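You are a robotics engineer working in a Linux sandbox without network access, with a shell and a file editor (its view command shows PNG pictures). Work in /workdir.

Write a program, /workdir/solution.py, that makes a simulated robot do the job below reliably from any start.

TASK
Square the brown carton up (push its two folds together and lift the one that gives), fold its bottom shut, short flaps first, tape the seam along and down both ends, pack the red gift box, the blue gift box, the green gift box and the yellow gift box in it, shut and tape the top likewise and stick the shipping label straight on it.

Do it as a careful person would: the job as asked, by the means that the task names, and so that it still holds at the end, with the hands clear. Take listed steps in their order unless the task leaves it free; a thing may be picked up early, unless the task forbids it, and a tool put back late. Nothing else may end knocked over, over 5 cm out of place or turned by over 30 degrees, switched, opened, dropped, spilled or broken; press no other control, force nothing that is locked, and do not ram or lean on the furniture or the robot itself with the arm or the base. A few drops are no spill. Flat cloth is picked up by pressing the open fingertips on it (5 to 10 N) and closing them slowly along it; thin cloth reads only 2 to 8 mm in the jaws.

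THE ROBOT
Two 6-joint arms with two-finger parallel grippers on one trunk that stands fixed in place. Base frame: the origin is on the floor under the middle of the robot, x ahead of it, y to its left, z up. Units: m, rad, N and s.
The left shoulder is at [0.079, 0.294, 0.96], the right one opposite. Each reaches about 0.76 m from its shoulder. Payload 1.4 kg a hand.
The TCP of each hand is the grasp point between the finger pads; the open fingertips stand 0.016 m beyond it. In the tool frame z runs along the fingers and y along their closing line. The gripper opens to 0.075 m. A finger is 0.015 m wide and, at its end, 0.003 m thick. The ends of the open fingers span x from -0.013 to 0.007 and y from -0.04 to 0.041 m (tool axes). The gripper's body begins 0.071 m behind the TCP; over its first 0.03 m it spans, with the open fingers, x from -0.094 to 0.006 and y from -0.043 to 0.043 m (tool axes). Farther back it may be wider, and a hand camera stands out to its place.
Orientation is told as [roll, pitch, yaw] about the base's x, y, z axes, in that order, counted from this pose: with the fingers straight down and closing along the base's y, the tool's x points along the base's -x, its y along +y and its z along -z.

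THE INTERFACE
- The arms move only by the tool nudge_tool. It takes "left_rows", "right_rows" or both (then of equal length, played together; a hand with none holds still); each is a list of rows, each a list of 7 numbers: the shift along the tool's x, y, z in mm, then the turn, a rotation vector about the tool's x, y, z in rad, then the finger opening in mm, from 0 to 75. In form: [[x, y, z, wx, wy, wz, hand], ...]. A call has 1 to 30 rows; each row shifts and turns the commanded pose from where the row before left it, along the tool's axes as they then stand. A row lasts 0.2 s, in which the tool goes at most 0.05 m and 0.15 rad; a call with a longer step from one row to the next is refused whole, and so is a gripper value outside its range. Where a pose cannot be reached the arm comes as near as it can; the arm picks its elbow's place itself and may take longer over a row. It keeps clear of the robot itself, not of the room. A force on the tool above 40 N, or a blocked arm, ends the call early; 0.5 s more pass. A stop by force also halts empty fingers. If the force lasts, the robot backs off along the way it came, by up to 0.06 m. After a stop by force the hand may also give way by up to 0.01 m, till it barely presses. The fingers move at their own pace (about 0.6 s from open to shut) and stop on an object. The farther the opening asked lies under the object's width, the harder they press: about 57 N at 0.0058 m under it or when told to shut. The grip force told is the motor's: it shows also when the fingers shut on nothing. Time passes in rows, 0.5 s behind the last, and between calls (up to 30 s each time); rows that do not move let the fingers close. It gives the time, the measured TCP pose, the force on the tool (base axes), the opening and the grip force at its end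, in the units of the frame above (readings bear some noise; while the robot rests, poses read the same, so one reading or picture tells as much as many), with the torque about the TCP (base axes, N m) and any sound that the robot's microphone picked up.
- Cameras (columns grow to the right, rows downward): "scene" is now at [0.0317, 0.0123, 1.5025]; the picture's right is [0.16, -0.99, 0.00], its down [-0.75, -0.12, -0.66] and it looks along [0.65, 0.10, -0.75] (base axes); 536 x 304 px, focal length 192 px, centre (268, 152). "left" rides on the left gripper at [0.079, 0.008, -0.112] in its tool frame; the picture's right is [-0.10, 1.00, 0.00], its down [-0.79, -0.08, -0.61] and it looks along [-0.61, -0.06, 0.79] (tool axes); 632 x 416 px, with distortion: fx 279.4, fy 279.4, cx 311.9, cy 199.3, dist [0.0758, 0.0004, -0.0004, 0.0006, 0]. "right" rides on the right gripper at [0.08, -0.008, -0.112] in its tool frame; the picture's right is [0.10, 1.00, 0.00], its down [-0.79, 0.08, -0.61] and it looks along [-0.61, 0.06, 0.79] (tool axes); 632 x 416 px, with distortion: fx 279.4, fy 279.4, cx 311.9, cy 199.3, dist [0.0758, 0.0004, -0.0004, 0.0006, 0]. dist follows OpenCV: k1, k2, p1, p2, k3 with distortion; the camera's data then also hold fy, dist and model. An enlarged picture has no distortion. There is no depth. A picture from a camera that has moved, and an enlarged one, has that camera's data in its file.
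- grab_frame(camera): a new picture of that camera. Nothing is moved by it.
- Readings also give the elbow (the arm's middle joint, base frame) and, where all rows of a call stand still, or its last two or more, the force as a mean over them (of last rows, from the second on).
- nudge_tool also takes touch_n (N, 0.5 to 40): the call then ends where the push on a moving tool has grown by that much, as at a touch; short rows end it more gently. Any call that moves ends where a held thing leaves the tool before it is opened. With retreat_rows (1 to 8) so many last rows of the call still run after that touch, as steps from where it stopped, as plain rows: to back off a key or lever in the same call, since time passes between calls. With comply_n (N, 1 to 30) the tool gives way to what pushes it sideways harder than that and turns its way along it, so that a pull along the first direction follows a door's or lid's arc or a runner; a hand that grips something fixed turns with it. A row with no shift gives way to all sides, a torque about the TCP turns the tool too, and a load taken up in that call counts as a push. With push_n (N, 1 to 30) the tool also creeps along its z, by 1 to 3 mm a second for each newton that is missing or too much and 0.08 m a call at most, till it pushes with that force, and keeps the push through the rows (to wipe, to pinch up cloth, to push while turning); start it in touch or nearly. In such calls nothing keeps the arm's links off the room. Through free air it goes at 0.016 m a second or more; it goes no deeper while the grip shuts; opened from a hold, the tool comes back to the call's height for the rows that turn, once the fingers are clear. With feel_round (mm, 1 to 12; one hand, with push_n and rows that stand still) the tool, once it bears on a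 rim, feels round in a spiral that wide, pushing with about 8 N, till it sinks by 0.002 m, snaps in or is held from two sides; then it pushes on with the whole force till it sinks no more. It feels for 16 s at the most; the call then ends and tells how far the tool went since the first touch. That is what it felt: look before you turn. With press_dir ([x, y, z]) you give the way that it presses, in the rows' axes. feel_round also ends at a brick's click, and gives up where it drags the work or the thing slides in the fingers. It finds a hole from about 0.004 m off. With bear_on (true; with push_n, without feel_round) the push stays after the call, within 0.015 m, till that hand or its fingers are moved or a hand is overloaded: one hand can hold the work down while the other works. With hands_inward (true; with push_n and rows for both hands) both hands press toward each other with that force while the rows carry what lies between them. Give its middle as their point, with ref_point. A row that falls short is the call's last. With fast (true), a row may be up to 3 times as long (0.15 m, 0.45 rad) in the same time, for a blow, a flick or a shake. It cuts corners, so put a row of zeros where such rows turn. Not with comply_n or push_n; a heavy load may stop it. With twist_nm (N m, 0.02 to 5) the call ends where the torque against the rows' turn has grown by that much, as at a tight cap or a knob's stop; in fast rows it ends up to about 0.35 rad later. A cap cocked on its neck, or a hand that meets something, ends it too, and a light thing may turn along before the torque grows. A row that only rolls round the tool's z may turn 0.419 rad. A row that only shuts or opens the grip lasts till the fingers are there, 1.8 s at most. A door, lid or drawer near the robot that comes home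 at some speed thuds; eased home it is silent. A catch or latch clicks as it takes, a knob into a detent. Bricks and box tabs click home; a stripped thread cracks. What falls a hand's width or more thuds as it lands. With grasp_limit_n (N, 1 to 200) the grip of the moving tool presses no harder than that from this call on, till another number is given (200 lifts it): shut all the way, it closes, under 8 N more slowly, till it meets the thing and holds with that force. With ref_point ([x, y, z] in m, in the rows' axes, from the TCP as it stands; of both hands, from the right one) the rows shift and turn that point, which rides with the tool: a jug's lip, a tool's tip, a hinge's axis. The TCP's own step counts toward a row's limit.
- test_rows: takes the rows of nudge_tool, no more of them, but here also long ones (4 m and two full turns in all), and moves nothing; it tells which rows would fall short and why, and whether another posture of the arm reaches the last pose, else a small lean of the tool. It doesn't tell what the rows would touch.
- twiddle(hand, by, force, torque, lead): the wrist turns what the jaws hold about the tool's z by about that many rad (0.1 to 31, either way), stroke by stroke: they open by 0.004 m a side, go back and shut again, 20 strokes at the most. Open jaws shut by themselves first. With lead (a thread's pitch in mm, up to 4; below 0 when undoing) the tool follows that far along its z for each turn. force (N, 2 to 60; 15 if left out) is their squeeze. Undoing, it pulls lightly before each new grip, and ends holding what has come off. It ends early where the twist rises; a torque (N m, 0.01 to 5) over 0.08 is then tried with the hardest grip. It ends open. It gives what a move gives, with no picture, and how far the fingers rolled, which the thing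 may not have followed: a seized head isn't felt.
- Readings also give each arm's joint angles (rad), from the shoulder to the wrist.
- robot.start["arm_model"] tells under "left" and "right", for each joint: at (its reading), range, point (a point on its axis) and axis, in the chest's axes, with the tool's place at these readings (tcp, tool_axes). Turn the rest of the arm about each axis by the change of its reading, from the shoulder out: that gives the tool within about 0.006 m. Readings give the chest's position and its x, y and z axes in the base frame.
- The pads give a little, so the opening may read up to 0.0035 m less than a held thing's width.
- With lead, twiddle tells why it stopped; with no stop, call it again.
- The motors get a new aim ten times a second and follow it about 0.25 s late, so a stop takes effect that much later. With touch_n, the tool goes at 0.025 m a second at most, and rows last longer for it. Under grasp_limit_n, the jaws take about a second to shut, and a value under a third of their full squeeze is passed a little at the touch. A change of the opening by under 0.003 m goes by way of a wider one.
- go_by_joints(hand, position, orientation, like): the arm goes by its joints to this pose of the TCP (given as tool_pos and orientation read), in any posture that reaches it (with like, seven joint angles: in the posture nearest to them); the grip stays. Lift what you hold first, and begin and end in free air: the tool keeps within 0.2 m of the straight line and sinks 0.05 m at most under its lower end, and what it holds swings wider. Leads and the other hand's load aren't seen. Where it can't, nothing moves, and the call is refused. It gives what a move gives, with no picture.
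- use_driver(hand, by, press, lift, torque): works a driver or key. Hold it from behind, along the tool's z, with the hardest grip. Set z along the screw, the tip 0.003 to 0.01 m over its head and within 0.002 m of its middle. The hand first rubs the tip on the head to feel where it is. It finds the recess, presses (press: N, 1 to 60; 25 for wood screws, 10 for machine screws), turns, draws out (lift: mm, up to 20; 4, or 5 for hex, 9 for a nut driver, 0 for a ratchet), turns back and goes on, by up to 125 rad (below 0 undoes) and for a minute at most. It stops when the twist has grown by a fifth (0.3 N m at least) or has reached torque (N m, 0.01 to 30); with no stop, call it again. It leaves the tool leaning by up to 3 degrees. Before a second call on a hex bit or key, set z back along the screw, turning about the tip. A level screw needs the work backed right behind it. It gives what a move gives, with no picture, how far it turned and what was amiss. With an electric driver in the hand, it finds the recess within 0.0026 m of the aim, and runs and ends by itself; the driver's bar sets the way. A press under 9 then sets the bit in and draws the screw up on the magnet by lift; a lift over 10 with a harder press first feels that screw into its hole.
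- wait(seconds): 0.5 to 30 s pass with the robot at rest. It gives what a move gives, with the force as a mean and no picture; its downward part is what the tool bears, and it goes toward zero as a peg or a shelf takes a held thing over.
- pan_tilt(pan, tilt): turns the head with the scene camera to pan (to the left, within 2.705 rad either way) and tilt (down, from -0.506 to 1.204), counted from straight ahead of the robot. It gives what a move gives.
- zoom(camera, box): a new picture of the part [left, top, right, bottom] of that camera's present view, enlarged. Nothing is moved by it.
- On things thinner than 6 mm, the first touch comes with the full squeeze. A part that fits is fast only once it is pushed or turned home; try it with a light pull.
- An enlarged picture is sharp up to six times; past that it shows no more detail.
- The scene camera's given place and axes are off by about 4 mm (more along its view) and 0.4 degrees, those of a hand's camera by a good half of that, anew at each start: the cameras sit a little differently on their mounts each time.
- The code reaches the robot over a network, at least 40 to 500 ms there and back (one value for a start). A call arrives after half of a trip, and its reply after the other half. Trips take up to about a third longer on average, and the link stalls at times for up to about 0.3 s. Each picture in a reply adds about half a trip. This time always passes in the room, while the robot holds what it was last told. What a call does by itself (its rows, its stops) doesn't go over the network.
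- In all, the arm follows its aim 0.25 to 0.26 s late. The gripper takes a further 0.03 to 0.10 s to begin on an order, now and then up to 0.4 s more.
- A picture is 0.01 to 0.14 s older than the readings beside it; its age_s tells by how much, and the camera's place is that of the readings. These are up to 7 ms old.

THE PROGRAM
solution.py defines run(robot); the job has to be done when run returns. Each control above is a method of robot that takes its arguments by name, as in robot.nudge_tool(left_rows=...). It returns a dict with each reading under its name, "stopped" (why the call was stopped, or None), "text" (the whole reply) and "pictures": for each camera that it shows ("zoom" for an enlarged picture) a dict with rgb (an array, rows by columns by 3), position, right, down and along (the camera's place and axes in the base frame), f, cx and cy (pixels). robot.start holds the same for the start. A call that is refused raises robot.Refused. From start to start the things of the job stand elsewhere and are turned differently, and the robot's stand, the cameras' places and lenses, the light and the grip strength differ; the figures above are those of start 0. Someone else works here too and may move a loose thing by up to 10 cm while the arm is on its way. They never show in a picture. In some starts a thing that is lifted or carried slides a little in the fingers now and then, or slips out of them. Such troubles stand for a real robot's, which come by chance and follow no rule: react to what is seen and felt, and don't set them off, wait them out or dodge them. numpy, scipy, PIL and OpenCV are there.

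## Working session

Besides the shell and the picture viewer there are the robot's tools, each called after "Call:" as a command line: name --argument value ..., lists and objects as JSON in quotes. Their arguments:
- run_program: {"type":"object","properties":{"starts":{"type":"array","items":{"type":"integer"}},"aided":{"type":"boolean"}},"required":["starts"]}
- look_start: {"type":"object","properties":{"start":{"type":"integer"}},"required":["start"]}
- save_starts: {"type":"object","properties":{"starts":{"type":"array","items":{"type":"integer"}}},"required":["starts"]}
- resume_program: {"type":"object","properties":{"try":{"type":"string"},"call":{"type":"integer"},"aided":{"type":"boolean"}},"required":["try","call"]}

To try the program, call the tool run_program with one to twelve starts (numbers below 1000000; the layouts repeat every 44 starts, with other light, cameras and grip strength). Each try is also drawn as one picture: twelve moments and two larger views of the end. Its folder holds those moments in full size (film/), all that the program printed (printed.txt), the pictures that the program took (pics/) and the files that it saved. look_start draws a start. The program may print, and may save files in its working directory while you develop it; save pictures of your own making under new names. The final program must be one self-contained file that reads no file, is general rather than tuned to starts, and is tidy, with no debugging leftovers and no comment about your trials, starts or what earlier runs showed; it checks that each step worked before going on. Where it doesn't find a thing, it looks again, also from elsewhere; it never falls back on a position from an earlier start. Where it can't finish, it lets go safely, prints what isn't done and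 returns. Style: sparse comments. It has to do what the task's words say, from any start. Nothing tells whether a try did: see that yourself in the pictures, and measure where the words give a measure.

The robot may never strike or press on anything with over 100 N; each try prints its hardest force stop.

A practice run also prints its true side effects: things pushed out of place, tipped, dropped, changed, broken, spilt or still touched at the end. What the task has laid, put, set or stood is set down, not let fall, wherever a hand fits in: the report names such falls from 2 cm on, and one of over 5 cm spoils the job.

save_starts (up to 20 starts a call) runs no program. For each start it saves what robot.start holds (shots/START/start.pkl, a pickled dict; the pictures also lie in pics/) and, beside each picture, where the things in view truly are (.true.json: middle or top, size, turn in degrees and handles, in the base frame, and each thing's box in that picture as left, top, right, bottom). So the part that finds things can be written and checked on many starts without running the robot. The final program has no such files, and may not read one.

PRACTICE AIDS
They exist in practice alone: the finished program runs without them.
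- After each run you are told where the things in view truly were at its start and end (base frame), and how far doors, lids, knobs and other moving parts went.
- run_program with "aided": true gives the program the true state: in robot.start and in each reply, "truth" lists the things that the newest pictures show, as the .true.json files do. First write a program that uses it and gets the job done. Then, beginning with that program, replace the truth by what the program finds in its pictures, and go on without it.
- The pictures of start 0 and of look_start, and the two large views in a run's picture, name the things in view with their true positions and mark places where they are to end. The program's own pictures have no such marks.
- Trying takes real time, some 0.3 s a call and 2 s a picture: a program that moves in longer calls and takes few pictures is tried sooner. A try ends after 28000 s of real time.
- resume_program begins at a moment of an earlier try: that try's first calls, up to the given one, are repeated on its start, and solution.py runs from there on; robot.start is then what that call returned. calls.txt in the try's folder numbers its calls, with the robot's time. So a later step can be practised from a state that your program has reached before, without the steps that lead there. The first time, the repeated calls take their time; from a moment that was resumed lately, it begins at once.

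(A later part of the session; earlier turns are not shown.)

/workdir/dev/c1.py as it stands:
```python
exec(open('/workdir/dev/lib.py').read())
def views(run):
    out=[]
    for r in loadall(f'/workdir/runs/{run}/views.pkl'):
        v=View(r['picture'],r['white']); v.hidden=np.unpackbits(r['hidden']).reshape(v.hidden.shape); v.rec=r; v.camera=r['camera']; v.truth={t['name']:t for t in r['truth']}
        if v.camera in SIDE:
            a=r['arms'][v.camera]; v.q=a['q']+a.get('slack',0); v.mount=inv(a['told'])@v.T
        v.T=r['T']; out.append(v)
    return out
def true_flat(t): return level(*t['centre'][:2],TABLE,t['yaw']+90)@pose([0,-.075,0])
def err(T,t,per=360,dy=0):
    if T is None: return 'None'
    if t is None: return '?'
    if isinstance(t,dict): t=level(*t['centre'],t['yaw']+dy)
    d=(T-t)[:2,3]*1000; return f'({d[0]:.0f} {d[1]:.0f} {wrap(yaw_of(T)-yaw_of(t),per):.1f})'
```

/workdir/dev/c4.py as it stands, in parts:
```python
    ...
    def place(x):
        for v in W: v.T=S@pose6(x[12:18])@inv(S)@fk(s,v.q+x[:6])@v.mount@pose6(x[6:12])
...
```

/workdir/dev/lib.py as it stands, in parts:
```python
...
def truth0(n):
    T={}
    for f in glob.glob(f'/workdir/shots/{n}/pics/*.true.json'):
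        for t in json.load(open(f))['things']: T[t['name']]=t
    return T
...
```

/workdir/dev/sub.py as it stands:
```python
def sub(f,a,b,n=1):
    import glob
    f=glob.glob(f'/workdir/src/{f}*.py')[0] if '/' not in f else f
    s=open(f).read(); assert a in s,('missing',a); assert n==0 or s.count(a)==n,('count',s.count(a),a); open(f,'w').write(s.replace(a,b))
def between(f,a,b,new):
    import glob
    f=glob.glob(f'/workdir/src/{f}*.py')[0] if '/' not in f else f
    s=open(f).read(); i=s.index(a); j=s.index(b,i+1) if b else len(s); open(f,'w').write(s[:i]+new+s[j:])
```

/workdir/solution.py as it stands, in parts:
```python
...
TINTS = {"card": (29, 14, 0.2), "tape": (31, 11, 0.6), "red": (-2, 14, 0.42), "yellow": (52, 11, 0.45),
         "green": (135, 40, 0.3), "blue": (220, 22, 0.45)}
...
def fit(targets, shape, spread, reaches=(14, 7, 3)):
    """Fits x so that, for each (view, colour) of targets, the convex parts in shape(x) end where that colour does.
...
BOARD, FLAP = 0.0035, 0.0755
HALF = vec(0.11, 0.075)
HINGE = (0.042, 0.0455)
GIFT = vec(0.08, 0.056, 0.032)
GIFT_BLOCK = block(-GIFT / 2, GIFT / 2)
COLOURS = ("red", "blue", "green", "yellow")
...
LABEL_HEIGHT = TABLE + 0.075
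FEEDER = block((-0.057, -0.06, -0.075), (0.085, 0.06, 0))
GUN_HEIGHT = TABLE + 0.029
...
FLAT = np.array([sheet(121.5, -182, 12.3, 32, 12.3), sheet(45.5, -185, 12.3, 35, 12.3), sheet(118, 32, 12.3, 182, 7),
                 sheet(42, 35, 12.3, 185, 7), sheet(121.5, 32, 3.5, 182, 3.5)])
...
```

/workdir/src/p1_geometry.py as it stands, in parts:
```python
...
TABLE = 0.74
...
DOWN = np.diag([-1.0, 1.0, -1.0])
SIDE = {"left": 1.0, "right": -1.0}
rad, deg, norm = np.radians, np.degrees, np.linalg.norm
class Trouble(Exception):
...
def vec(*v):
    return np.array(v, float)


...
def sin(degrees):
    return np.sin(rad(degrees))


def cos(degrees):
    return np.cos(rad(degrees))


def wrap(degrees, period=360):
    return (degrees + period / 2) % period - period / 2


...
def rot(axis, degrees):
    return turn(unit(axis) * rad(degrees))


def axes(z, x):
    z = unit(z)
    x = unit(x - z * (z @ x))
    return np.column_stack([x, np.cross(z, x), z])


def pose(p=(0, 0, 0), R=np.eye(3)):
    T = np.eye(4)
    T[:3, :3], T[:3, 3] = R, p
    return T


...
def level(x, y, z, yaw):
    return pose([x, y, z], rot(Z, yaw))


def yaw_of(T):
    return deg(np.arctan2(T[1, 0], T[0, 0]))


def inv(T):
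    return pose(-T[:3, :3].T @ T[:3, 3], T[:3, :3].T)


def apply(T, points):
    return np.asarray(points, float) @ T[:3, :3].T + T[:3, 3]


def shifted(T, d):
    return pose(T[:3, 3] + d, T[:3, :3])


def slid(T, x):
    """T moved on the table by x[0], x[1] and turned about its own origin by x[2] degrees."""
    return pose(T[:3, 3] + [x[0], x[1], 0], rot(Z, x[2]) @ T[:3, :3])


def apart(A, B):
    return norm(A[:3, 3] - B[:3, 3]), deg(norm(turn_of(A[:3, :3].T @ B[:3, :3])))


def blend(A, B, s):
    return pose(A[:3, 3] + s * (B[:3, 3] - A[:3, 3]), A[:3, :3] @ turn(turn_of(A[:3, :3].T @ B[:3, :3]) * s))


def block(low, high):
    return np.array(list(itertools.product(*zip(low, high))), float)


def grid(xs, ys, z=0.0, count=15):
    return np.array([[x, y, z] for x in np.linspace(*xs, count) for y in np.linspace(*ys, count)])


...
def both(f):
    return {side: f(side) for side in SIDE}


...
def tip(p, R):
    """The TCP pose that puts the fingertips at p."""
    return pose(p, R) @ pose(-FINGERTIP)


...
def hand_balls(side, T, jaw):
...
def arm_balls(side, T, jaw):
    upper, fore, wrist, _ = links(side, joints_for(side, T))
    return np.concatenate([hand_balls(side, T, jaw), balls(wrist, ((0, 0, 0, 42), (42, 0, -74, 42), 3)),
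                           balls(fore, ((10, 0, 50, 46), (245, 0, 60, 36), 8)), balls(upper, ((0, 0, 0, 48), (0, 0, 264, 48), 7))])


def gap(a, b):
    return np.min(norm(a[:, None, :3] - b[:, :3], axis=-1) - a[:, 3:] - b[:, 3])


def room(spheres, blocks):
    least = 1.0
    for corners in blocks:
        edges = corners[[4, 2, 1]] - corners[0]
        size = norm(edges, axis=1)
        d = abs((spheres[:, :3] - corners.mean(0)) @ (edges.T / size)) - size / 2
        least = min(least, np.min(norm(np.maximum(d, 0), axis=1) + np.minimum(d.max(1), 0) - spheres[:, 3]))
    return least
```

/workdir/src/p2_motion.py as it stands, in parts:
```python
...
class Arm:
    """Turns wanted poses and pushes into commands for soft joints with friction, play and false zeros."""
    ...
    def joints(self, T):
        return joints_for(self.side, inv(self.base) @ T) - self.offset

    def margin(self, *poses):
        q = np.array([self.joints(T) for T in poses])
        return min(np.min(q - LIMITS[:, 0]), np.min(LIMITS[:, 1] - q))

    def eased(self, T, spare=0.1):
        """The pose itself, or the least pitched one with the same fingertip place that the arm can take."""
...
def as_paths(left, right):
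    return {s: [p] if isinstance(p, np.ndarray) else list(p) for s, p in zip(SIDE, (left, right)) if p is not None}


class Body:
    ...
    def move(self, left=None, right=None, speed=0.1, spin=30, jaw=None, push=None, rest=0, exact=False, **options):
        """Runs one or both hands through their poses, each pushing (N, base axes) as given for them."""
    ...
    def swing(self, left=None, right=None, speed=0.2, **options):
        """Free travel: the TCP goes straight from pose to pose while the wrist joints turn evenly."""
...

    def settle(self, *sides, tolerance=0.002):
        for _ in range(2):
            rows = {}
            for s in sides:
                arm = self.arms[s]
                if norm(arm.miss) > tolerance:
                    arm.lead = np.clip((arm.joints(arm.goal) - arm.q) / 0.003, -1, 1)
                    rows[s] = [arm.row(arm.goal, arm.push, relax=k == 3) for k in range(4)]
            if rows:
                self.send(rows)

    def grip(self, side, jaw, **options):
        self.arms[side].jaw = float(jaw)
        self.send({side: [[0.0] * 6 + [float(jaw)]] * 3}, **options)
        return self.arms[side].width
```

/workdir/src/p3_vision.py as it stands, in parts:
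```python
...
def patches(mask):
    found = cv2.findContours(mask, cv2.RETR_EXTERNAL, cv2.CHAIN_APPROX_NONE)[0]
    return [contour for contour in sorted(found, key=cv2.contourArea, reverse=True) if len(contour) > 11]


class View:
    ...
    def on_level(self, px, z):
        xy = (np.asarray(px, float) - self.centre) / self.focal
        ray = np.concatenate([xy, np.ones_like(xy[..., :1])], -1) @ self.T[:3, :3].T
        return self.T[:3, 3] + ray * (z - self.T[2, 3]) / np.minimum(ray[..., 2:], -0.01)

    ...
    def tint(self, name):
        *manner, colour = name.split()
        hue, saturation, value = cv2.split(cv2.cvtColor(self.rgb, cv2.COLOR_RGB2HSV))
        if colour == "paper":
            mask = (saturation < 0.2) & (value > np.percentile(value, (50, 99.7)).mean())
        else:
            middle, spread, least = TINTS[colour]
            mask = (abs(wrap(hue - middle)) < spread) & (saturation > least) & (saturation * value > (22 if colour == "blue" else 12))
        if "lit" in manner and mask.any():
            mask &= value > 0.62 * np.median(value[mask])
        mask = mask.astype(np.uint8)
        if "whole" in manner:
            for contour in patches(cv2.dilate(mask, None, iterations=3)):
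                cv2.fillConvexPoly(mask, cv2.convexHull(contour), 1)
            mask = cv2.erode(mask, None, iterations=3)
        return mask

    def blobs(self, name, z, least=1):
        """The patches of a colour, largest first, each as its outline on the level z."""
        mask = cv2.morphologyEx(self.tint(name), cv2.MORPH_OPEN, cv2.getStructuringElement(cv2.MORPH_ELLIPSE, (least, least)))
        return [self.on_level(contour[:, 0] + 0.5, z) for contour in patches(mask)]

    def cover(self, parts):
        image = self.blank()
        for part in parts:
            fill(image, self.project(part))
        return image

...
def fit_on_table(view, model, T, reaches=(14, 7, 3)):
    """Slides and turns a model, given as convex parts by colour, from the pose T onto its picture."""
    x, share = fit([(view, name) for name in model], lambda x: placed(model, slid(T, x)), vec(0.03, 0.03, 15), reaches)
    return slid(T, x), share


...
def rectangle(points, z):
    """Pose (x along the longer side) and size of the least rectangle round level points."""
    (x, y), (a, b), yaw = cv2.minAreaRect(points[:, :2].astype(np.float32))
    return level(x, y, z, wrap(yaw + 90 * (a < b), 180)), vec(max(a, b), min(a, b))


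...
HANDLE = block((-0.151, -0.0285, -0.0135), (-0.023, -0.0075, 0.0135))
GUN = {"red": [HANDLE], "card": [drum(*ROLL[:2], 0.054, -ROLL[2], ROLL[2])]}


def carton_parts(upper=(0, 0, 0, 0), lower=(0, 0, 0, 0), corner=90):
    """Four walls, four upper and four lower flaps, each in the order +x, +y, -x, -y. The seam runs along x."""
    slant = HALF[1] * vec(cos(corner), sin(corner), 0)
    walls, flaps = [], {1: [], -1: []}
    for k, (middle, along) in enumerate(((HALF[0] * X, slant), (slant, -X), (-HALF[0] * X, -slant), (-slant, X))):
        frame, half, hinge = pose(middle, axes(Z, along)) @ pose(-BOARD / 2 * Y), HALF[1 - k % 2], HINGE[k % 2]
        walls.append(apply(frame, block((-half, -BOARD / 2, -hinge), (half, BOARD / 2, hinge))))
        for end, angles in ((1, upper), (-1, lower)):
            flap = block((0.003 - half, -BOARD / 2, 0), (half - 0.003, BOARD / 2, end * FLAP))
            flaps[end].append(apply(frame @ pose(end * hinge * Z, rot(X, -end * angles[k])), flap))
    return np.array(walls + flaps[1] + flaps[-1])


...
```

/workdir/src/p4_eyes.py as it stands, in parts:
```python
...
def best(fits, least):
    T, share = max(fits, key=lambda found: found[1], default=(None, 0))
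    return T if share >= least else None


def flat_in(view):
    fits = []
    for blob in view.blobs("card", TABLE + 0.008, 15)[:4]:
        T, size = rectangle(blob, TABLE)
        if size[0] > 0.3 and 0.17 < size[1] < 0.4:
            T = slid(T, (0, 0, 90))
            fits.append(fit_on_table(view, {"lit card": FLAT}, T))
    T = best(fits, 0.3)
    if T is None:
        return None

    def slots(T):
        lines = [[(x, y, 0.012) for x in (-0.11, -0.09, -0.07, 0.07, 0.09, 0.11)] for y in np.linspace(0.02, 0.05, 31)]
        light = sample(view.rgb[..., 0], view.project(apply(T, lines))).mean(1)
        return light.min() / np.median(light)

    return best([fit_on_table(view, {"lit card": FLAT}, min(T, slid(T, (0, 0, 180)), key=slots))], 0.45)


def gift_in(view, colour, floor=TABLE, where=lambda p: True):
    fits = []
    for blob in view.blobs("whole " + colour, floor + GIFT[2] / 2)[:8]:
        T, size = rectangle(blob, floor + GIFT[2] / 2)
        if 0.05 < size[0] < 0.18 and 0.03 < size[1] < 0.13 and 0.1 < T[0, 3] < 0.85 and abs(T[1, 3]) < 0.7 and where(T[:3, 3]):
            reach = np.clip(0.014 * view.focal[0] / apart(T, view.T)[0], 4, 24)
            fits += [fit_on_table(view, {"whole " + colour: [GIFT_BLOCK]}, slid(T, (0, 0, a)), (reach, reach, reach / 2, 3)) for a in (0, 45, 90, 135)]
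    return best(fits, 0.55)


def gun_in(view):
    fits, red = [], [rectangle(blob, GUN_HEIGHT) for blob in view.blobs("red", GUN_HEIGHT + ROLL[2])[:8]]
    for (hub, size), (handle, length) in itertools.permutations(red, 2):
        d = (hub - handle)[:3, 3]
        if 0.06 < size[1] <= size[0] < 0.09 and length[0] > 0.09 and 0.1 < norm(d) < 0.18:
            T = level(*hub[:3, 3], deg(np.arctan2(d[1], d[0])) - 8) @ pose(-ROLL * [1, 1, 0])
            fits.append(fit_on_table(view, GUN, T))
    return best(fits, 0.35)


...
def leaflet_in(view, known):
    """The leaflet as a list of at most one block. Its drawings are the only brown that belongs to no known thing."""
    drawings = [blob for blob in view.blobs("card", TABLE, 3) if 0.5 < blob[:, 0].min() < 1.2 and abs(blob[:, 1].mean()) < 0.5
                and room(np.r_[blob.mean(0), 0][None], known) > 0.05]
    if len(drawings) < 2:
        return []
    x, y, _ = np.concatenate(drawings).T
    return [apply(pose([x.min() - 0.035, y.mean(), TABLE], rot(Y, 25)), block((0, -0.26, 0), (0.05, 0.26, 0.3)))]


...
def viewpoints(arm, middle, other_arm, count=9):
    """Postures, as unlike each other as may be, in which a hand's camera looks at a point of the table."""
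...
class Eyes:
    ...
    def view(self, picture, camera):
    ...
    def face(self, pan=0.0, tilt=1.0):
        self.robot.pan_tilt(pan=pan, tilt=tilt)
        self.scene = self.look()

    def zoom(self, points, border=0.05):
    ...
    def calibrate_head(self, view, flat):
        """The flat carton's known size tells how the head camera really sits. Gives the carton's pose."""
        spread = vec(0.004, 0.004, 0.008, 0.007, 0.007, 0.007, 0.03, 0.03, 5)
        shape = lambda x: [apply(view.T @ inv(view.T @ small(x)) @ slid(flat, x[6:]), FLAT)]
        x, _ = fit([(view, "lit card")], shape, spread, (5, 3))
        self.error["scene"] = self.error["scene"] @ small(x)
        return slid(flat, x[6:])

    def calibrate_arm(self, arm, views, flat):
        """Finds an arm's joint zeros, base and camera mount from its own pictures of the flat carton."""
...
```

```bash
cd /workdir && python3 - <<'E'
exec(open('dev/sub.py').read())
sub('p3','''            middle, spread, least = TINTS[colour]
''','''            middle, spread, least = TINTS[colour]
            saturation *= 1 + 0.8 * ("faint" in manner)
''')
between('p4','def gift_in','def gun_in','''def gift_in(view, colour, floor=TABLE, where=lambda T: True):
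    fits = []
    for name in ("whole " + colour, "whole faint " + colour):
        for blob in view.blobs(name, floor + GIFT[2] / 2)[:5]:
            T, size = rectangle(blob, floor + GIFT[2] / 2)
            if 0.05 < size[0] < 0.15 and 0.03 < size[1] < 0.12 and 0.1 < T[0, 3] < 0.85 and abs(T[1, 3]) < 0.7 and where(T):
                reach = np.clip(0.014 * view.focal[0] / apart(T, view.T)[0], 4, 24)
                fits += [fit_on_table(view, {name: [GIFT_BLOCK]}, slid(T, (0, 0, a)), (reach, reach, reach / 2, 3)) for a in (0, 45, 90, 135)]
    return best(fits, 0.55)


''')
E
OMP_NUM_THREADS=1 python3 dev/c6.py | grep -o -e 'hand.*leaf' -e '| .* |'; sed -n 1,200p runs/032_start2/notes.txt | grep -v '^   *>' | grep '##' | cut -c1-150
```

```text
| (-4 5 0.9) (-6 2 0.6) (-4 2 -0.2) (-5 3 0.3) |
hand b(-6 5 0.5) g(-3 6 0.9) y(-3 5 0.1) leaf
| (6 -5 0.1) (5 -6 -0.5) (2 -7 -0.9) (3 -6 -1.0) |
hand r(6 1 0.3) b(5 -2 0.4) leaf
| (-2 -3 0.1) (-2 -2 0.2) (-2 -2 0.4) (-2 -3 0.2) |
hand r(-1 -0 -0.1) y(-1 2 -0.2) leaf
| (-1 5 0.4) (-1 4 0.9) (-0 4 0.7) (-1 5 -0.1) |
hand b(-3 7 0.9) g(-1 8 0.8) leaf
| (-2 4 0.6) (-3 5 -0.3) (-4 3 0.8) (-3 4 0.2) |
hand r(-4 5 0.2) y(-4 7 0.5) leaf
| (-2 -6 -0.7) (-1 -6 0.1) (-2 -5 0.4) (-3 -6 0.5) |
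hand g(-2 -4 0.3) y(0 -6 0.0) leaf
| (3 -5 -0.4) (3 -2 -0.0) (2 -4 -0.6) (4 -3 -0.0) |
hand b(7 1 -0.1) g(5 1 0.1) y(8 0 -0.4) leaf
## r bbf 90, fbf -2, lbf 90, rbf 90
## r bbf 90, fbf -1, lbf 90, rbf 90
## left bbf 90, fbf 83, lbf 90, rbf 90
## off bbf 90, fbf 42, lbf 90, rbf 90
## hold bbf 90, fbf 88, lbf 90, rbf 90
## on roller [-132.   -0.  -39.] F [-7.3 -0.3 -1.3]
## up roller [-119.   -7.  -22.] F [-0.6 -0.1 -5.4]
## up roller [-114.   -8.  -10.] F [-0.9 -0.8 -5.5]
## corner roller [-98.  -8.   2.] F [-5.6  1.2 -0.3]
## top roller [-77.  -8.   3.] F [-3.5  0.9  2.1]
## top roller [-53.  -3.   2.] F [-6.4  0.9  0.4]
## free bbf 90, fbf 90, lbf 90, rbf 90
## free bbf 90, fbf 89, rtg [0.4, -0.016, 1.054] y31 t92
## free roller [-46.  -4.   4.] F [-3.3  0.5  2.1]
## mid roller [ 4. 14.  1.] F [-4.1  2.9  2.1]
## end bbf 90, fbf 90, rtg [0.237, -0.095, 1.046] y29 t90
## end roller [123.  -3.   1.] F [-2.4  0.2  2.2]
## corner roller [137.  11. -27.] F [ 0.7  0.8 -2.8]
## down bbf 90, fbf 90, rtg [0.222, -0.114, 0.957] y25 t87
## down roller [137.  11. -78.] F [ 1.7 -0.5 -2.4]
## 45 roller [142.  12. -88.] F [ 2.8 -0.9 -4.6]
## 58 roller [163.  -6. -82.] F [10.7  0.9  1.3]
## 70 bbf 90, fbf 90, rtg [0.258, -0.08, 0.982] y34 t92
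## 70 roller [177. -21. -69.] F [15.1  2.   8.5]
## 80 bbf 90, fbf 90, rtg [0.271, -0.069, 0.991] y35 t91
## 80 roller [186. -36. -53.] F [15.8  2.2 14.2]
## away bbf 90, fbf 90, rtg [0.183, -0.135, 0.998] y16 t83
## away roller [195.  -1. -41.] F [-1.6 -0.  -2.2]
```

```bash
cd /workdir && python3 - <<'E'
exec(open('dev/sub.py').read())
sub('p1','def slid(','''def raised(T, height):
    return shifted(T, max(0.0, height - T[2, 3]) * Z)


def slid(''')
sub('p1','''def room(spheres, blocks):
    least = 1.0
''','''def room(spheres, blocks):
    """The least distance from spheres or points to blocks."""
    least = 1.0
''')
sub('p1','np.minimum(d.max(1), 0) - spheres[:, 3]))','np.minimum(d.max(1), 0) - spheres[:, 3:].sum(1)))')
sub('p4','room(np.r_[blob.mean(0), 0][None], known)','room(blob.mean(0)[None], known)')
sub('p3','''def carton_parts(''','''GUN_BLOCK = block((-0.155, -0.063, -0.029), (0.155, 0.063, 0.029))
FLAT_BLOCK = block((-0.122, -0.185, 0), (0.122, 0.185, 0.03))
OPEN, SHUT = vec(0, 0, 0, 0), vec(90, 90, 90, 90)


def carton_parts(''')
sub('p3','''ROLL[2])]}


GUN_BLOCK''','''ROLL[2])]}
GUN_BLOCK''')
sub('p3','upper=(0, 0, 0, 0), lower=(0, 0, 0, 0)','upper=OPEN, lower=OPEN')
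sub('p4','and 0.1 < T[0, 3] < 0.85 and abs(T[1, 3]) < 0.7 and','and near_robot(T[:3, 3]) and')
sub('p4','def flat_in','''def near_robot(p):
    return 0.1 < p[0] < 0.9 and abs(p[1]) < 0.75


def flat_in''')
sub('p4','def gift_in','''def carton_in(view, T, upper, lower):
    """The squared carton near the pose T: its pose, its corner angle and the angles of its upper flaps."""
    def tried(T):
        shape = lambda x: [apply(slid(T, x), carton_parts(upper + x[4:], lower, 90 + x[3]))]
        x, share = fit([(view, "card")], shape, vec(0.03, 0.03, 15, 8, 6, 6, 6, 6), (30, 16, 8, 4))
        return (slid(T, x), 90 + x[3], upper + x[4:]), share

    fits = [tried(T)]
    if fits[0][1] < 0.75:
        for blob in view.blobs("card", T[2, 3], 15)[:1]:
            model = view.on_level(patches(view.cover(apply(T, carton_parts(upper, lower))))[0][:, 0], T[2, 3])
            fits += [tried(slid(T, (*(blob.mean(0) - model.mean(0))[:2], a))) for a in (0, -20, 20)]
    return best(fits, 0.55)


def gift_in''')
sub('p2','''    def settle(self''','''    def hop(self, height, left=None, right=None, **options):
        """Free travel by way of a height."""
        ways = {s: [self.arms[s].eased(raised(T, height)) for T in (self.arms[s].goal, p[0])] + p for s, p in as_paths(left, right).items()}
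        return self.swing(**ways, **options)

    def settle(self''')
E
cat > src/p5_job.py <<'E'


# ---------------------------------------------------------------- the bench

PARK = both(lambda s: pose([0.33, 0.36 * SIDE[s], 1.17], rot(Y, -60) @ DOWN))


class Bench(Body):
    """The robot with what it knows of the things on the table."""

    def __init__(self, robot):
        super().__init__(robot)
        self.eyes = Eyes(robot, self)
        self.flat = self.box = self.gun = self.label = self.place = None
        self.gifts, self.leaflet = {}, []
        self.upper, self.lower, self.corner = OPEN, OPEN, 90

    def carton(self):
        return [apply(self.flat, FLAT_BLOCK)] if self.box is None else list(apply(self.box, carton_parts(self.upper, self.lower)))

    def fittings(self):
        return [apply(self.gun, GUN_BLOCK), apply(self.label, FEEDER)] + self.leaflet

    def things(self, but=None):
        return self.fittings() + [apply(T, GIFT_BLOCK) for colour, T in self.gifts.items() if colour != but]

    def park(self, *sides):
        away = {s: PARK[s] for s in sides or SIDE if apart(self.arms[s].goal, PARK[s])[0] > 0.03}
        if away:
            self.hop(TABLE + (0.15 if self.box is None else 0.3), **away)

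    def find(self, name, finder, colour, z, size, last=None):
        """Looks where a thing was, then at each patch of its colour, then again with the head turned."""
        found = None if last is None else finder(self.eyes.zoom(last[:3, 3], size))
        for pan in (0, 0.45, -0.45):
            if found is None:
                self.park()
                self.eyes.face(pan)
                spots = [p for p in (blob.mean(0) for blob in self.eyes.scene.blobs(colour, z)) if near_robot(p)]
                found = next((T for p in spots[:6] if (T := finder(self.eyes.zoom(p, size))) is not None), None)
                if pan:
                    self.eyes.face()
        if found is None:
            raise Trouble(f"the {name} is not to be seen")
        return found

    def find_flat(self):
        self.flat = self.find("carton", flat_in, "card", TABLE, 0.23, self.flat)
        return self.flat

    def find_gun(self):
        self.gun = self.find("tape gun", gun_in, "red", GUN_HEIGHT, 0.21, self.gun)

    def find_label(self):
        self.label = self.find("label", label_in, "paper", LABEL_HEIGHT, 0.1, self.label)

    def find_gift(self, colour):
        finder = lambda view: gift_in(view, colour, where=lambda T: room(T[None, :3, 3], self.fittings()[:1]) > 0.01)
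        self.gifts[colour] = self.find(colour + " gift box", finder, "whole " + colour, TABLE + 0.016, 0.07, self.gifts.get(colour))
        return self.gifts[colour]

    def find_box(self, hands_free=True):
        look = lambda border: carton_in(self.eyes.zoom(np.concatenate(self.carton()), border), self.box, self.upper, self.lower)
        found = look(0.03) or look(0.13)
        if found is None and hands_free:
            found = self.find("carton", lambda view: carton_in(view, self.box, self.upper, self.lower), "card", self.box[2, 3], 0.27)
        if found is not None:
            self.box, self.corner, self.seen_flaps = found
        return found is not None

    def survey(self):
        self.find_flat()
        self.flat = self.eyes.calibrate_head(self.eyes.zoom(apply(self.flat, FLAT)), self.flat)
        for arm, other in ((self.left, self.right), (self.right, self.left)):
            if not any(self.calibrate(arm, other) for _ in range(3)):
                raise Trouble(f"the {arm.side} hand's camera does not agree with the head's")
        self.find_gun()
        self.find_label()
        for colour in COLOURS:
            self.find_gift(colour)
        self.leaflet = leaflet_in(self.eyes.scene, self.things() + self.carton())
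        self.choose_place()

    def calibrate(self, arm, other):
        flat, views = self.flat, []
        for T in viewpoints(arm, flat[:3, 3], arm_balls(other.side, other.at, 75)):
            self.swing(**{arm.side: T}, rest=2)
            views.append(self.eyes.look(arm.side))
        self.park(arm.side)
        return apart(flat, self.find_flat())[0] < 0.004 and self.eyes.calibrate_arm(arm, views, flat)

    def choose_place(self):
        area = np.concatenate([grid((-0.122, 0.122), (-0.185, 0.185), 0.03), grid((-0.03, 0.06), (-0.27, -0.185), 0.03)])

        def cost(T):
            free = min(room(apply(T, area), self.fittings()) - 0.025, room(apply(T, area), self.leaflet) - 0.05)
            return 1.5 * abs(T[0, 3] - 0.42) + abs(T[1, 3] + 0.07) + 10 * max(0, -free)

        self.place = min((level(x, y, TABLE, 0) for x in np.arange(0.35, 0.44, 0.01) for y in np.arange(-0.09, 0.08, 0.01)), key=cost)
E
cat > src/p6_gifts.py <<'E'


# ---------------------------------------------------------------- gift boxes

def hold_of(pitch, along=0.0, roll=0.0, flip=0):
    return pose(R=rot(Z, flip)) @ tip([along, 0, -0.002], rot(X, roll) @ rot(Y, pitch) @ DOWN)


# Pitch and place of the hold, and the berth along and across the carton, that leave room for the hand and its camera.
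BERTHS = {"red": ((-20, -0.012), 0.055, 0.036), "blue": ((-20, -0.012), 0.055, -0.034),
          "green": ((10, 0.02), -0.04, 0.036), "yellow": ((10, 0.02), -0.04, -0.034)}
FINGER_ROOM = grid((-0.045, 0.045), (-0.06, 0.06), count=6)
CARRY = TABLE + 0.085


class Packer(Bench):
    def fits_hand(self, hand, colour, jaw=75):
        if self.left.margin(hand, shifted(hand, 0.05 * Z)) < 0.05:
            return False
        spheres = hand_balls("left", hand, jaw)
        wall = max(0.52, *(T[1, 3] + 0.08 for T in self.gifts.values()))
        return (min(spheres[:, 2] - spheres[:, 3]) > TABLE + 0.002 and max(spheres[:, 1] + spheres[:, 3]) < wall
                and room(spheres, self.things(colour) + self.carton()[1:]) > 0.002)

    def packing_hold(self, colour, T):
        holds = ((*BERTHS[colour][0], roll, flip) for roll in (0, -6, 6) for flip in (0, 180))
        return next((hold for hold in holds if self.fits_hand(T @ hold_of(*hold), colour)), None)

    def ready(self, colour, T):
        return apply(T, GIFT_BLOCK)[:, 1].min() > self.place[1, 3] + 0.28 and self.packing_hold(colour, T) is not None

    def free_spots(self, colour):
        """Places at the left of the table where a gift box may wait, the outermost first."""
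        xs, ys, _ = np.transpose([T[:3, 3] for T in self.gifts.values()])
        xs = np.arange(np.clip(xs.min() + 0.03, 0.3, 0.385), 0.55, 0.015)
        ys = np.arange(np.clip(ys.max() - 0.03, 0.43, 0.5), self.place[1, 3] + 0.31, -0.015)
        others = self.things(colour) + self.carton()
        fingers = np.concatenate([apply(T, FINGER_ROOM) for c, T in self.gifts.items() if c != colour])
        spots = sorted(itertools.product(xs, ys, (0, -30, -60, -90)), key=lambda s: -abs(s[0] - xs.mean()) - 0.7 * s[1] - s[2] / 2000)
        for x, y, yaw in spots:
            T = level(x, y, TABLE + GIFT[2] / 2, yaw)
            if (room(apply(T, FINGER_ROOM), others) > 0.008 and room(fingers, [apply(T, GIFT_BLOCK)]) > 0.004
                    and all(self.ready(colour, slid(T, d)) for d in ((0.008, 0.008, 0), (0, -0.008, 0)))):
                yield T

    def shifting_hold(self, colour, T, spot):
        holds = sorted(itertools.product(range(-40, 31, 10), (0, -0.018), (0, -8, 8), (0, 180)), key=lambda h: abs(h[0] + 8) - 1500 * h[1] + 4 * abs(h[2]))
        return next((hold for hold in holds if self.fits_hand(T @ hold_of(*hold), colour) and self.fits_hand(spot @ hold_of(*hold[:2]), colour)), None)

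    def travel_height(self):
        return TABLE + 0.12 if self.box is None else np.max(self.carton(), (0, 1))[2] + 0.06

    def pick(self, colour, choose):
        """Takes a gift box up with the hold that choose gives for it. Gives that hold, or None."""
        T, arm = self.gifts[colour], self.left
        if (hold := choose(T)) is None:
            return None
        self.hop(self.travel_height(), left=arm.eased(shifted(T @ hold_of(*hold), 0.07 * Z), 0.03), jaw=75, rest=2, grasp_limit_n=200)
        seen = gift_in(self.eyes.look("left"), colour, where=lambda other: apart(other, T)[0] < 0.06)
        seen = self.find_gift(colour) if seen is None else seen
        seen = self.gifts[colour] = level(*seen[:3, 3], yaw_of(T) + wrap(yaw_of(seen) - yaw_of(T), 180))
        hand = seen @ hold_of(*hold)
        if apart(seen, T)[0] > 0.018 or apart(seen, T)[1] > 8 or apart(arm.goal, hand)[0] > 0.1:
            return None
        self.move(left=shifted(hand, 0.03 * Z), speed=0.08, exact=True)
        self.settle("left")
        self.move(left=hand, speed=0.04, exact=True)
        if not 48 < self.grip("left", 0, grasp_limit_n=35) < 62:
            self.grip("left", 75, grasp_limit_n=200)
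        self.move(left=arm.eased(raised(hand, CARRY), 0.03), speed=0.08)
        return hold if self.holds_gift() else None

    def holds_gift(self):
        return 48 < self.left.width < 62

    def put(self, hand, jaw):
        self.move(left=hand, speed=0.04)
        self.move(left=shifted(hand, -0.002 * Z), speed=0.02, push={"left": -2 * Z}, rest=2)
        self.grip("left", jaw, grasp_limit_n=200)
        self.move(left=shifted(hand, 0.04 * Z), speed=0.06)

    def shift(self, colour):
        """Sets a gift box on a free spot. Tells whether there was a way to try."""
        for spot in itertools.islice(self.free_spots(colour), 0, 12, 4):
            if self.shifting_hold(colour, self.gifts[colour], spot):
                hold = self.pick(colour, lambda T: self.shifting_hold(colour, T, spot))
                if hold:
                    hand = spot @ hold_of(*hold[:2])
                    self.hop(CARRY if self.box is None else self.travel_height(), left=raised(hand, CARRY), speed=0.12)
                    if self.holds_gift():
                        self.put(hand, 75)
                        self.gifts[colour] = spot
                self.park()
                self.find_gift(colour)
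                return True
        return False

    def pull(self, colour):
        """Draws a gift box nearer with the fingertips on its lid. Tells whether there was a way to try."""
        T, others = self.gifts[colour], self.things(colour) + self.carton()
        heading = deg(np.arctan2(T[1, 3] - 0.3, T[0, 3] - 0.06))
        presses = (tip(T[:3, 3] + GIFT[2] / 2 * Z, rot(Z, heading) @ rot(Y, -lean) @ DOWN) for lean in (40, 45, 50, 55))
        press = next((P for P in presses if self.fits_hand(P, colour, 30)), None)
        twist = np.clip(wrap(heading - yaw_of(T), 180), -30, 30)
        for length, aside in itertools.product((0.15, 0.11, 0.07, 0.04), (0, -20, 20, -40, 40)):
            way = [slid(T, s * vec(-length * cos(heading + aside), -length * sin(heading + aside), twist * s * length / 0.15)) for s in np.linspace(0.2, 1, 5)]
            hands = [W @ inv(T) @ press for W in way] if press is not None else []
            if hands and self.left.margin(*hands) > 0.03 and all(room(apply(W, FINGER_ROOM * [0.9, 0.5, 1]), others) > 0.008 for W in way):
                self.hop(self.travel_height(), left=shifted(press, 0.03 * Z), jaw=30)
                self.move(left=press, speed=0.03, push={"left": -5 * Z}, rest=2)
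                self.move(left=hands, speed=0.05, push={"left": -5 * Z})
                self.gifts[colour] = way[-1]
                self.park()
                self.find_gift(colour)
                return True
        return False

    def clear_gifts(self):
        for _ in range(16):
            waiting = sorted((c for c in COLOURS if not self.ready(c, self.gifts[c])), key=lambda c: -self.gifts[c][1, 3])
            spare = sorted(set(COLOURS) - set(waiting), key=lambda c: self.gifts[c][1, 3])
            if not waiting or not (any(map(self.shift, waiting)) or any(map(self.pull, waiting)) or any(map(self.shift, spare))):
                return
E
cat > src/p7_fold.py <<'E'


# ---------------------------------------------------------------- folding

LYING, BOTTOM_UP, ON_END, UPRIGHT = TABLE + vec(0.0785, 0.121, 0.1135, 0.0475)
TAPING_YAW = 25


class Folder(Packer):
    def bring_flat(self):
        for _ in range(9):
            self.park()
            flat = self.find_flat()
            if apart(flat, self.place)[0] < 0.013 and apart(flat, self.place)[1] < 4:
                return
            shift, twist = (self.place - flat)[:2, 3], np.clip(-yaw_of(flat), -45, 45)

            def hand(side, s, up=0.0):
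                frame = level(*(flat[:2, 3] + s * shift), TABLE + 0.011 + up, twist * (s * s - 0.5))
                return self.arms[side].eased(tip(apply(frame, 0.095 * SIDE[side] * Y), rot(X, -20 * SIDE[side]) @ rot(Y, -25) @ DOWN))

            press = both(lambda side: -5 * Z)
            self.hop(TABLE + 0.15, **both(lambda side: hand(side, 0, 0.03)), jaw=0)
            self.move(**both(lambda side: hand(side, 0)), speed=0.04, push=press, rest=2)
            self.move(**both(lambda side: [hand(side, s) for s in np.linspace(0.2, 1, 5)]), speed=0.05, push=press, rest=2)
            self.move(**both(lambda side: hand(side, 1, 0.03)), speed=0.06)
            self.flat = slid(flat, (*shift, twist))
        raise Trouble("the flat carton does not slide to the work place")

    def raise_fold(self, force):
        """The left hand stands against one fold; the right pushes the other toward it and lifts it."""
        F, R = self.flat, self.flat[:3, :3]
        stop = lambda y, z=0.0: F @ tip([0, y, z], rot(X, -35) @ DOWN)
        lifter = lambda y, z=0.004: F @ tip([0, y, z], rot(X, 30) @ DOWN)

        def lift(angles, speed):
            pushes = np.interp(angles, (7, 20, 40, 60, 80), (force, 0.74 * force, 9, 4, 0))
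            self.move(left=stop(0.186), right=[lifter(-0.046 - 0.148 * cos(a), 0.001 + 0.135 * sin(a)) for a in angles], speed=speed,
                      push={"left": [R @ vec(0, -0.7 * f * cos(a), -12) for f, a in zip(pushes, angles)],
                            "right": [R @ rot(X, -a) @ vec(0, f, 1.5) for f, a in zip(pushes, angles)]})
            return norm(self.right.miss) < 0.03

        self.hop(TABLE + 0.15, left=stop(0.206, 0.025), right=lifter(-0.21, 0.025), jaw={"left": 0, "right": 11})
        self.move(left=stop(0.206), right=lifter(-0.21), speed=0.03, push=both(lambda side: -2 * Z), rest=1)
        self.move(left=[stop(0.186)] * 2, right=lifter(-0.21), speed=0.03, push={"left": [-2 * Z, -12 * Z], "right": -2 * Z})
        self.move(left=stop(0.186), right=[lifter(-0.194)] * 3, speed=0.02, rest=1,
                  push={"left": [R @ vec(0, -0.7 * f, -12) for f in (3, 12, force)], "right": [R @ vec(0, f, -2) for f in (6, 12, force)]})
        return lift((7, 12, 20), 0.025) and lift((30, 40, 50, 60), 0.04) and lift((70, 80, 90), 0.05)

    def overbend(self):
        """Leans the walls over the other way, so that they spring back to square."""
        F, pivot = self.flat, vec(0, -0.037, 0.003)
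        wall = lambda a, off=0.003: F @ tip(pivot + rot(X, -a) @ vec(0, -0.135, -off), rot(X, 30) @ DOWN)
        top = lambda a, up=0.0: F @ tip(pivot + vec(0, 0.06, 0.004 + up) + rot(X, -a) @ vec(0, -0.147, 0), rot(X, -35) @ DOWN)
        self.move(left=[F @ tip([0, y, z], rot(X, -35) @ DOWN) for y, z in ((0.2, 0.025), (0.215, 0.06), (0.28, 0.11), (0.28, 0.19))])
        self.move(left=top(118, 0.045), right=[wall(a) for a in (100, 110, 116)])
        self.move(left=[top(118), top(125)], speed=0.04)
        self.move(right=F @ tip([0, -0.14, 0.14], rot(X, 30) @ DOWN))
        self.move(left=[top(135), top(142)], speed=0.04, rest=20)
        self.move(left=[top(a) for a in (135, 125, 115, 105)] + [top(105, 0.04)], speed=0.06)

    def square(self):
        for force in (23, 25, 27, 21, 27):
            self.bring_flat()
            if self.raise_fold(force):
                self.overbend()
                self.box = self.flat @ pose([0, 0.07, LYING - TABLE], axes(-X, Y))
                self.park()
                self.find_box()
                return
            self.move(**both(lambda side: shifted(self.arms[side].goal, vec(0, 0.01 * SIDE[side], 0.05))), speed=0.06)
        raise Trouble("the carton does not open")

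    def roll(self, axis, yaw):
        """Holds the carton by two walls, tips it forward by a quarter turn and sets it down with this axis at the given yaw."""
        B = self.box
        across = B[:3, axis] * np.sign(B[1, axis])
        start = level(*B[:3, 3], deg(np.arctan2(across[1], across[0])) - 90)
        corners = apply(inv(start), np.concatenate(self.carton()))
        end = level(*self.stand(), 0, yaw - 90)

        def frame(angle, up):
            T = blend(start, end, angle / 90) @ pose(R=rot(Y, angle))
            return shifted(T, (TABLE + up - apply(T, corners)[:, 2].min()) * Z)

        def hands(frames, out=0.003):
            d = rot(Y, -55) @ -Z
            return both(lambda s: [T @ tip(SIDE[s] * (HALF[axis] + BOARD + out) * Y, axes(sin(35) * d - cos(35) * SIDE[s] * Y, d)) for T in frames])

        def carry(frames, **options):
            return self.move(**hands(frames), push=both(lambda s: [-12 * SIDE[s] * T[:3, 1] for T in frames]), **options)

        self.swing(**hands([shifted(start, 0.13 * Z), start], 0.04), jaw=55)
        self.move(**hands([start]), speed=0.04)
        carry([start], rest=2)
        carry([frame(a, 0.018) for a in range(0, 91, 10)], speed=0.08, spin=22)
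        carry([frame(90, -0.004)], speed=0.03, rest=2)
        self.move(**hands([frame(90, -0.004)]), rest=1)
        self.move(**hands([frame(90, 0)], 0.04), speed=0.05)
        self.box = frame(90, 0) @ inv(start) @ B
        self.box[:3, :3] = end[:3, :3] @ np.round(end[:3, :3].T @ self.box[:3, :3])
        self.find_box()

    def stand(self):
        return self.place[:2, 3] + [0, 0.05]

    def turn_bottom_up(self):
        self.roll(0, 90)

    def crease_short_flaps(self, most):
        B = slid(self.box, (0, 0, -90))

        def hands(angles, off=0.006):
            return both(lambda s: [self.arms[s].eased(B @ tip(
                vec(0, SIDE[s] * 0.1118, HINGE[0]) + rot(X, SIDE[s] * a) @ vec(0, SIDE[s] * off, 0.055),
                axes(rot(X, -SIDE[s] * np.interp(a, (0, 60, 135), (50, 40, 20))) @ -Z, SIDE[s] * Y)), 0.03) for a in angles])

        self.swing(**hands([0], 0.06), jaw=0)
        self.move(**hands([0], 0.02), speed=0.08)
        self.move(**hands([0, 15, 30, 45]), speed=0.04)
        self.move(**hands(np.linspace(60, most, 7)), speed=0.05, rest=40)
        self.move(**hands([125, 100, 75, 55]), speed=0.08)
        self.upper = vec(80, 0, 80, 0)

    def wedge(self, z):
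        return self.left.eased(self.box @ tip([0, 0.048, z], rot(X, -12) @ axes(-Z, Y)), 0.03)

    def turn_for_taping(self):
        """Wedges the left fingers between the short flaps, which holds both down, and turns the carton by them."""
        self.move(**both(lambda s: self.arms[s].eased(shifted(self.arms[s].goal, vec(0, 0.08 * SIDE[s], 0.06)))))
        self.park("right")
        self.find_box()
        self.swing(left=self.wedge(0.14), jaw=45)
        self.move(left=self.wedge(0.052), speed=0.06, exact=True)
        self.grip("left", 66)
        self.move(left=self.wedge(0.026), speed=0.02, push={"left": -Z})
        hold, goal = inv(self.box) @ self.left.goal, level(*self.stand(), self.box[2, 3], TAPING_YAW)
        self.move(left=[blend(self.box, goal, s) @ hold for s in np.linspace(0, 1, 8)[1:]], speed=0.06, spin=20, push={"left": -Z}, rest=2)
        self.box, self.upper = goal, vec(90, 0, 90, 0)
        self.find_box(hands_free=False)

    def on_flap(self, side, inward, up, tilt=45, along=0.0):
        s = SIDE[side]
        return self.arms[side].eased(self.box @ tip([along, s * (0.0767 - inward), HINGE[1] + up], rot(X, -s * tilt) @ rot(Y, 14 * s - 18) @ DOWN))

    def on_edge(self, side, angle, up=0.0):
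        return self.on_flap(side, FLAP * sin(angle) + 0.014, FLAP * cos(angle) + up, 60, -0.03 * (side == "left"))

    def fold_long_flap(self, side, angles, rest=0):
        """Leads a long flap over by pressing on its edge, which also keeps the carton from sliding."""
        def push(angle):
            down = min(9.0, 4 / max(sin(angle), 0.01))
            return self.box[:3, :3] @ vec(0, -SIDE[side] * (4 - down * sin(angle)) / cos(angle), -down)

        if angles[0] == 0:
            self.move(**{side: self.on_edge(side, 0, 0.018)})
            self.move(**{side: self.on_edge(side, 0)}, speed=0.03, push={side: -9 * Z})
        self.move(**{side: [self.on_edge(side, a) for a in angles[1:]]}, speed=0.03, push={side: [push(a) for a in angles[1:]]}, rest=rest)

    def straddle(self, up):
        return self.left.eased(self.box @ tip([-0.07, 0, HINGE[1] + up], rot(Z, -45) @ rot(Y, -50) @ DOWN))

    def fold_long_flaps(self):
        self.swing(right=self.on_flap("right", -0.04, 0.1, 60), jaw=0)
        self.fold_long_flap("right", (0, 10, 20, 30, 40, 50, 58))
        self.grip("left", 50)
        self.move(left=[shifted(self.left.goal, 0.05 * Z), self.wedge(0.145)])
        self.swing(left=[self.on_flap("left", -0.04, 0.115), self.on_flap("left", -0.04, 0.1, 60, -0.03)], jaw=0)
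        self.fold_long_flap("right", (58, 70, 80, 88), rest=20)
        self.move(right=[self.on_edge("right", 65), self.on_edge("right", 45, 0.015), self.on_flap("right", 0.04, 0.06, along=0.03)], speed=0.08)
        self.move(right=[self.on_flap("right", *at, along=0.03) for at in ((0.037, 0.03), (0.043, 0))], speed=0.04, push={"right": [-2 * Z, -7 * Z]})
        self.upper = vec(90, 0, 90, 90)
        self.find_box(hands_free=False)
        self.fold_long_flap("left", (0, 10, 20, 30, 40, 50, 60, 70, 80, 86), rest=20)
        self.move(left=[self.on_edge("left", 65), self.on_edge("left", 45, 0.015)], speed=0.08)
        self.swing(left=self.straddle(0.07), jaw=75)
        self.move(left=self.straddle(0), speed=0.04, push={"left": -10 * Z}, rest=2)
        self.swing(right=[self.on_flap("right", 0, 0.06), self.on_flap("right", -0.1, 0.06)])
        self.upper = SHUT
        self.park("right")
        self.find_box(hands_free=False)
E
cat > src/p9_job.py <<'E'


class Job(Folder):
    def steps(self):
        return [("survey", self.survey), ("clear", self.clear_gifts), ("square", self.square), ("roll", self.turn_bottom_up),
                ("short", lambda: self.crease_short_flaps(148)), ("wedge", self.turn_for_taping), ("long", self.fold_long_flaps)]
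E
cat > dev/sim.py <<'E'
# kinematic dry run with belief = truth: reach, clearances
exec(open('/workdir/dev/c1.py').read())
import inspect,time,traceback
def caller():
    f=inspect.currentframe().f_back
    while f.f_code.co_name in ('send','move','swing','settle','grip','nudge_tool','hop','carry','<lambda>'): f=f.f_back
    return f'{f.f_code.co_name}:{f.f_lineno}'
note=lambda *a:None
class R:
    def __init__(s,n):
        s.start=pickle.load(open(f'/workdir/shots/{n}/start.pkl','rb')); s.s=dict(s.start,stopped=None,text=''); s.t=0; s.bad={}; s.n=0
class J(Job):
    def send(s,rows,**o):
        r=s.robot; r.t+=.2*len(next(iter(rows.values())))+.8; r.n+=1; c=caller()
        def bad(k,v):
            if v<r.bad.get((c,k),9): r.bad[c,k]=v
        for i in range(0,max(len(a.trace) for a in s.arms.values()),2):
            T={h:(a.trace[min(i,len(a.trace)-1)] if a.trace else a.goal) for h,a in s.arms.items()}
            S={h:arm_balls(h,T[h],s.arms[h].width) for h in SIDE}
            if (g:=gap(S['left'],S['right']))<.012: bad('arms',g)
            for h in rows:
                if (m:=s.arms[h].margin(T[h]))<.02: bad(h[0]+'margin',m)
                if (m:=.53-max(S[h][:,1]+S[h][:,3]))<0: bad('wall',m)
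                if (m:=min(S[h][:,2]-S[h][:,3])-TABLE)<-.004: bad('table',m)
                if s.label is not None:
                    for nm,b in list(zip(('gun','feeder','leaflet'),s.fittings()))+[(k,apply(G,GIFT_BLOCK)) for k,G in s.gifts.items() if k!=s.busy]:
                        if (m:=room(S[h],[b]))<.003 and nm!=s.busy: bad(h[0]+nm,m)
                    if s.box is not None and c.split(':')[0] in ('park','pick','pack_one','take_gun','put_gun_back','take_label') and (m:=room(S[h],s.carton()))<.004: bad(h[0]+'box',m)
        for a in s.arms.values():
            a.trace=[]; a.told=a.command=a.goal; a.q=a.joints(a.goal); a.width=max(a.jaw,(55 if a.side=='left' and s.busy in COLOURS else 22 if s.busy=='gun' and a.side=='right' else 0))
        return True
    busy=None
    def pick(s,c,f): s.busy=c; s.robot.log+=c[0]; return Job.pick(s,c,f)
    def pull(s,c):
        s.busy=c; ok=Job.pull(s,c); s.robot.log+=c[0].upper()*ok; return ok
    def bring_flat(s): s.busy=None; Job.bring_flat(s)
    def find(s,name,finder,colour,z,size,last=None): return last
    def find_box(s,hands_free=True): s.seen_flaps=s.upper; return True
    def survey(s):
        t=s.t; s.park(); s.flat=true_flat(t['brown carton']) if 'brown carton' in t else level(.51,-.09,TABLE,0)
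        l=t.get('shipping label',dict(centre=[.696,-.305,.815],yaw=-81)); s.label=level(*l['centre'],l['yaw']+90)
        g=t.get('red tape gun',dict(centre=[.48,-.48,.769],yaw=10)); s.gun=s.home=level(*g['centre'],g['yaw'])
        s.gifts={c:level(*t[c+' gift box']['centre'],t[c+' gift box']['yaw']+90) for c in COLOURS}
        d=max(max(T[0,3] for T in s.gifts.values())+.05,s.flat[0,3]+.14)
        s.leaflet=[apply(pose([d,.1,TABLE],rot(Y,25)),block((0,-.26,0),(.05,.26,.3)))]
        s.eyes.look=lambda *a:None; s.choose_place()
gift_in=lambda *a,**k:None
_row=Arm.row
def row(s,T,p,relax=False): s.trace=s.trace+[T]; return _row(s,T,p,relax)
Arm.row=row; Arm.trace=[]
if os.path.exists('/workdir/dev/sim2.py'): exec(open('/workdir/dev/sim2.py').read())
skip=os.environ.get('SKIP','').split()
for n in map(int,sys.argv[1:]):
    r=R(n); r.log=''; j=J(r); j.t=truth0(n); t0=time.time(); e=''
    for name,step in j.steps():
        if name=='clear' and name in skip: j.gifts={c:level(x,y,.756,a) for c,(x,y,a) in zip(COLOURS,((.5,.43,0),(.5,.31,0),(.385,.43,0),(.385,.31,0)))}; continue
        try: step()
        except Trouble as x: e=f'{name}: {x} {[f"{f.name}:{f.lineno}" for f in traceback.extract_tb(x.__traceback__)[1:-1]]}'; break
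        if name=='clear': r.log+=' '+str([c for c in COLOURS if not j.ready(c,j.gifts[c])])
    print(n,j.place[:2,3],r.log,f'{r.t:.0f}s {r.n}c cpu{time.time()-t0:.0f}',e,' '.join(f'{c}/{k}{v*1000:.0f}' for (c,k),v in r.bad.items()),flush=True)
E
cat > dev/sim.sh <<'E'
cd /workdir; export OMP_NUM_THREADS=1; echo "$@" | xargs -n $(( ($#+1)/2 )) -P2 python3 dev/sim.py 2>&1 | sort -n -s | cut -c1-${W:-330}
E
chmod +x dev/sim.sh; dev/sim.sh $(seq 0 19)
```

```text
0 [ 0.42 -0.07] rg [] 135s 49c cpu1 roll: the right hand cannot reach its work ['turn_bottom_up:108', 'roll:96', 'carry:91'] 
1 [ 0.42 -0.07] gyr [] 162s 60c cpu1 roll: the right hand cannot reach its work ['turn_bottom_up:108', 'roll:96', 'carry:91'] 
2 [ 0.42 -0.  ] bgr [] 154s 56c cpu1 roll: the left hand cannot reach its work ['turn_bottom_up:108', 'roll:96', 'carry:91'] 
3 [ 0.42 -0.07] YYGGGg [] 177s 54c cpu2 roll: the right hand cannot reach its work ['turn_bottom_up:108', 'roll:96', 'carry:91'] 
4 [ 0.42 -0.07] ryb [] 181s 62c cpu1 roll: the right hand cannot reach its work ['turn_bottom_up:108', 'roll:96', 'carry:91'] 
5 [ 0.42 -0.06] grBB [] 179s 60c cpu2 roll: the right hand cannot reach its work ['turn_bottom_up:108', 'roll:99'] roll:96/rmargin-21 roll:97/rmargin-4
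6 [ 0.42 -0.07] brYy [] 185s 66c cpu1 roll: the right hand cannot reach its work ['turn_bottom_up:108', 'roll:96', 'carry:91'] park:30/wall-18
7 [0.42 0.01] byRggggggggggggg ['red'] 445s 198c cpu4 roll: the left hand cannot reach its work ['turn_bottom_up:108', 'roll:96', 'carry:91'] 
8 [ 0.42 -0.01] grBBBrrrrrrrrrrr ['blue'] 407s 178c cpu4 roll: the left hand cannot reach its work ['turn_bottom_up:108', 'roll:96', 'carry:91'] pick:58/wall-31 pick:65/wall-31 pick:67/wall-31 pick:70/wall-30 shift:89/wall-30
9 [ 0.42 -0.07] yrGg [] 182s 66c cpu1 roll: the right hand cannot reach its work ['turn_bottom_up:108', 'roll:96', 'carry:91'] 
10 [ 0.42 -0.07] yr [] 141s 49c cpu1 roll: the right hand cannot reach its work ['turn_bottom_up:108', 'roll:96', 'carry:91'] park:30/wall-49 shift:89/wall-21 put:77/wall-21 put:78/wall-21 put:80/wall-21
11 [0.35 0.01] y [] 225s 70c cpu2  shift:89/wall-48 put:77/wall-48 put:78/wall-48 put:80/wall-48 park:30/wall-48 roll:93/lmargin-16 roll:93/rmargin-46 roll:94/rmargin-37 roll:95/rmargin13 fold_long_flap:158/arms8
12 [ 0.42 -0.07] yg [] 144s 49c cpu1 roll: the right hand cannot reach its work ['turn_bottom_up:108', 'roll:96', 'carry:91'] park:30/wall-40
13 [ 0.38 -0.07] yggggggggggggggg ['red'] 604s 261c cpu6  fold_long_flap:158/arms8
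14 [ 0.42 -0.07] ry [] 134s 47c cpu1 roll: the right hand cannot reach its work ['turn_bottom_up:108', 'roll:96', 'carry:91'] 
15 [ 0.42 -0.07] rGg [] 150s 51c cpu1 roll: the right hand cannot reach its work ['turn_bottom_up:108', 'roll:96', 'carry:91'] 
16 [0.35 0.07] ybRRRGGbbbbbbbbb ['red', 'green'] 458s 188c cpu4 roll: the left hand cannot reach its work ['turn_bottom_up:108', 'roll:93', 'swing:146'] park:30/wall-61 raise_fold:43/lgreen-9 raise_fold:44/lgreen-19 raise_fold:44/rgun2 raise_fold:45/lgreen-20 raise_fold:45/rgun2 raise_fold:46/lgreen-20 lift:38/lgreen-20 overbend
17 [ 0.42 -0.07] gbry [] 201s 75c cpu1 roll: the right hand cannot reach its work ['turn_bottom_up:108', 'roll:96', 'carry:91'] 
18 [ 0.42 -0.07] byGg [] 183s 66c cpu1 roll: the right hand cannot reach its work ['turn_bottom_up:108', 'roll:96', 'carry:91'] park:30/wall-3
19 [ 0.42 -0.07]  [] 79s 23c cpu1 roll: the right hand cannot reach its work ['turn_bottom_up:108', 'roll:96', 'carry:91'] 
```

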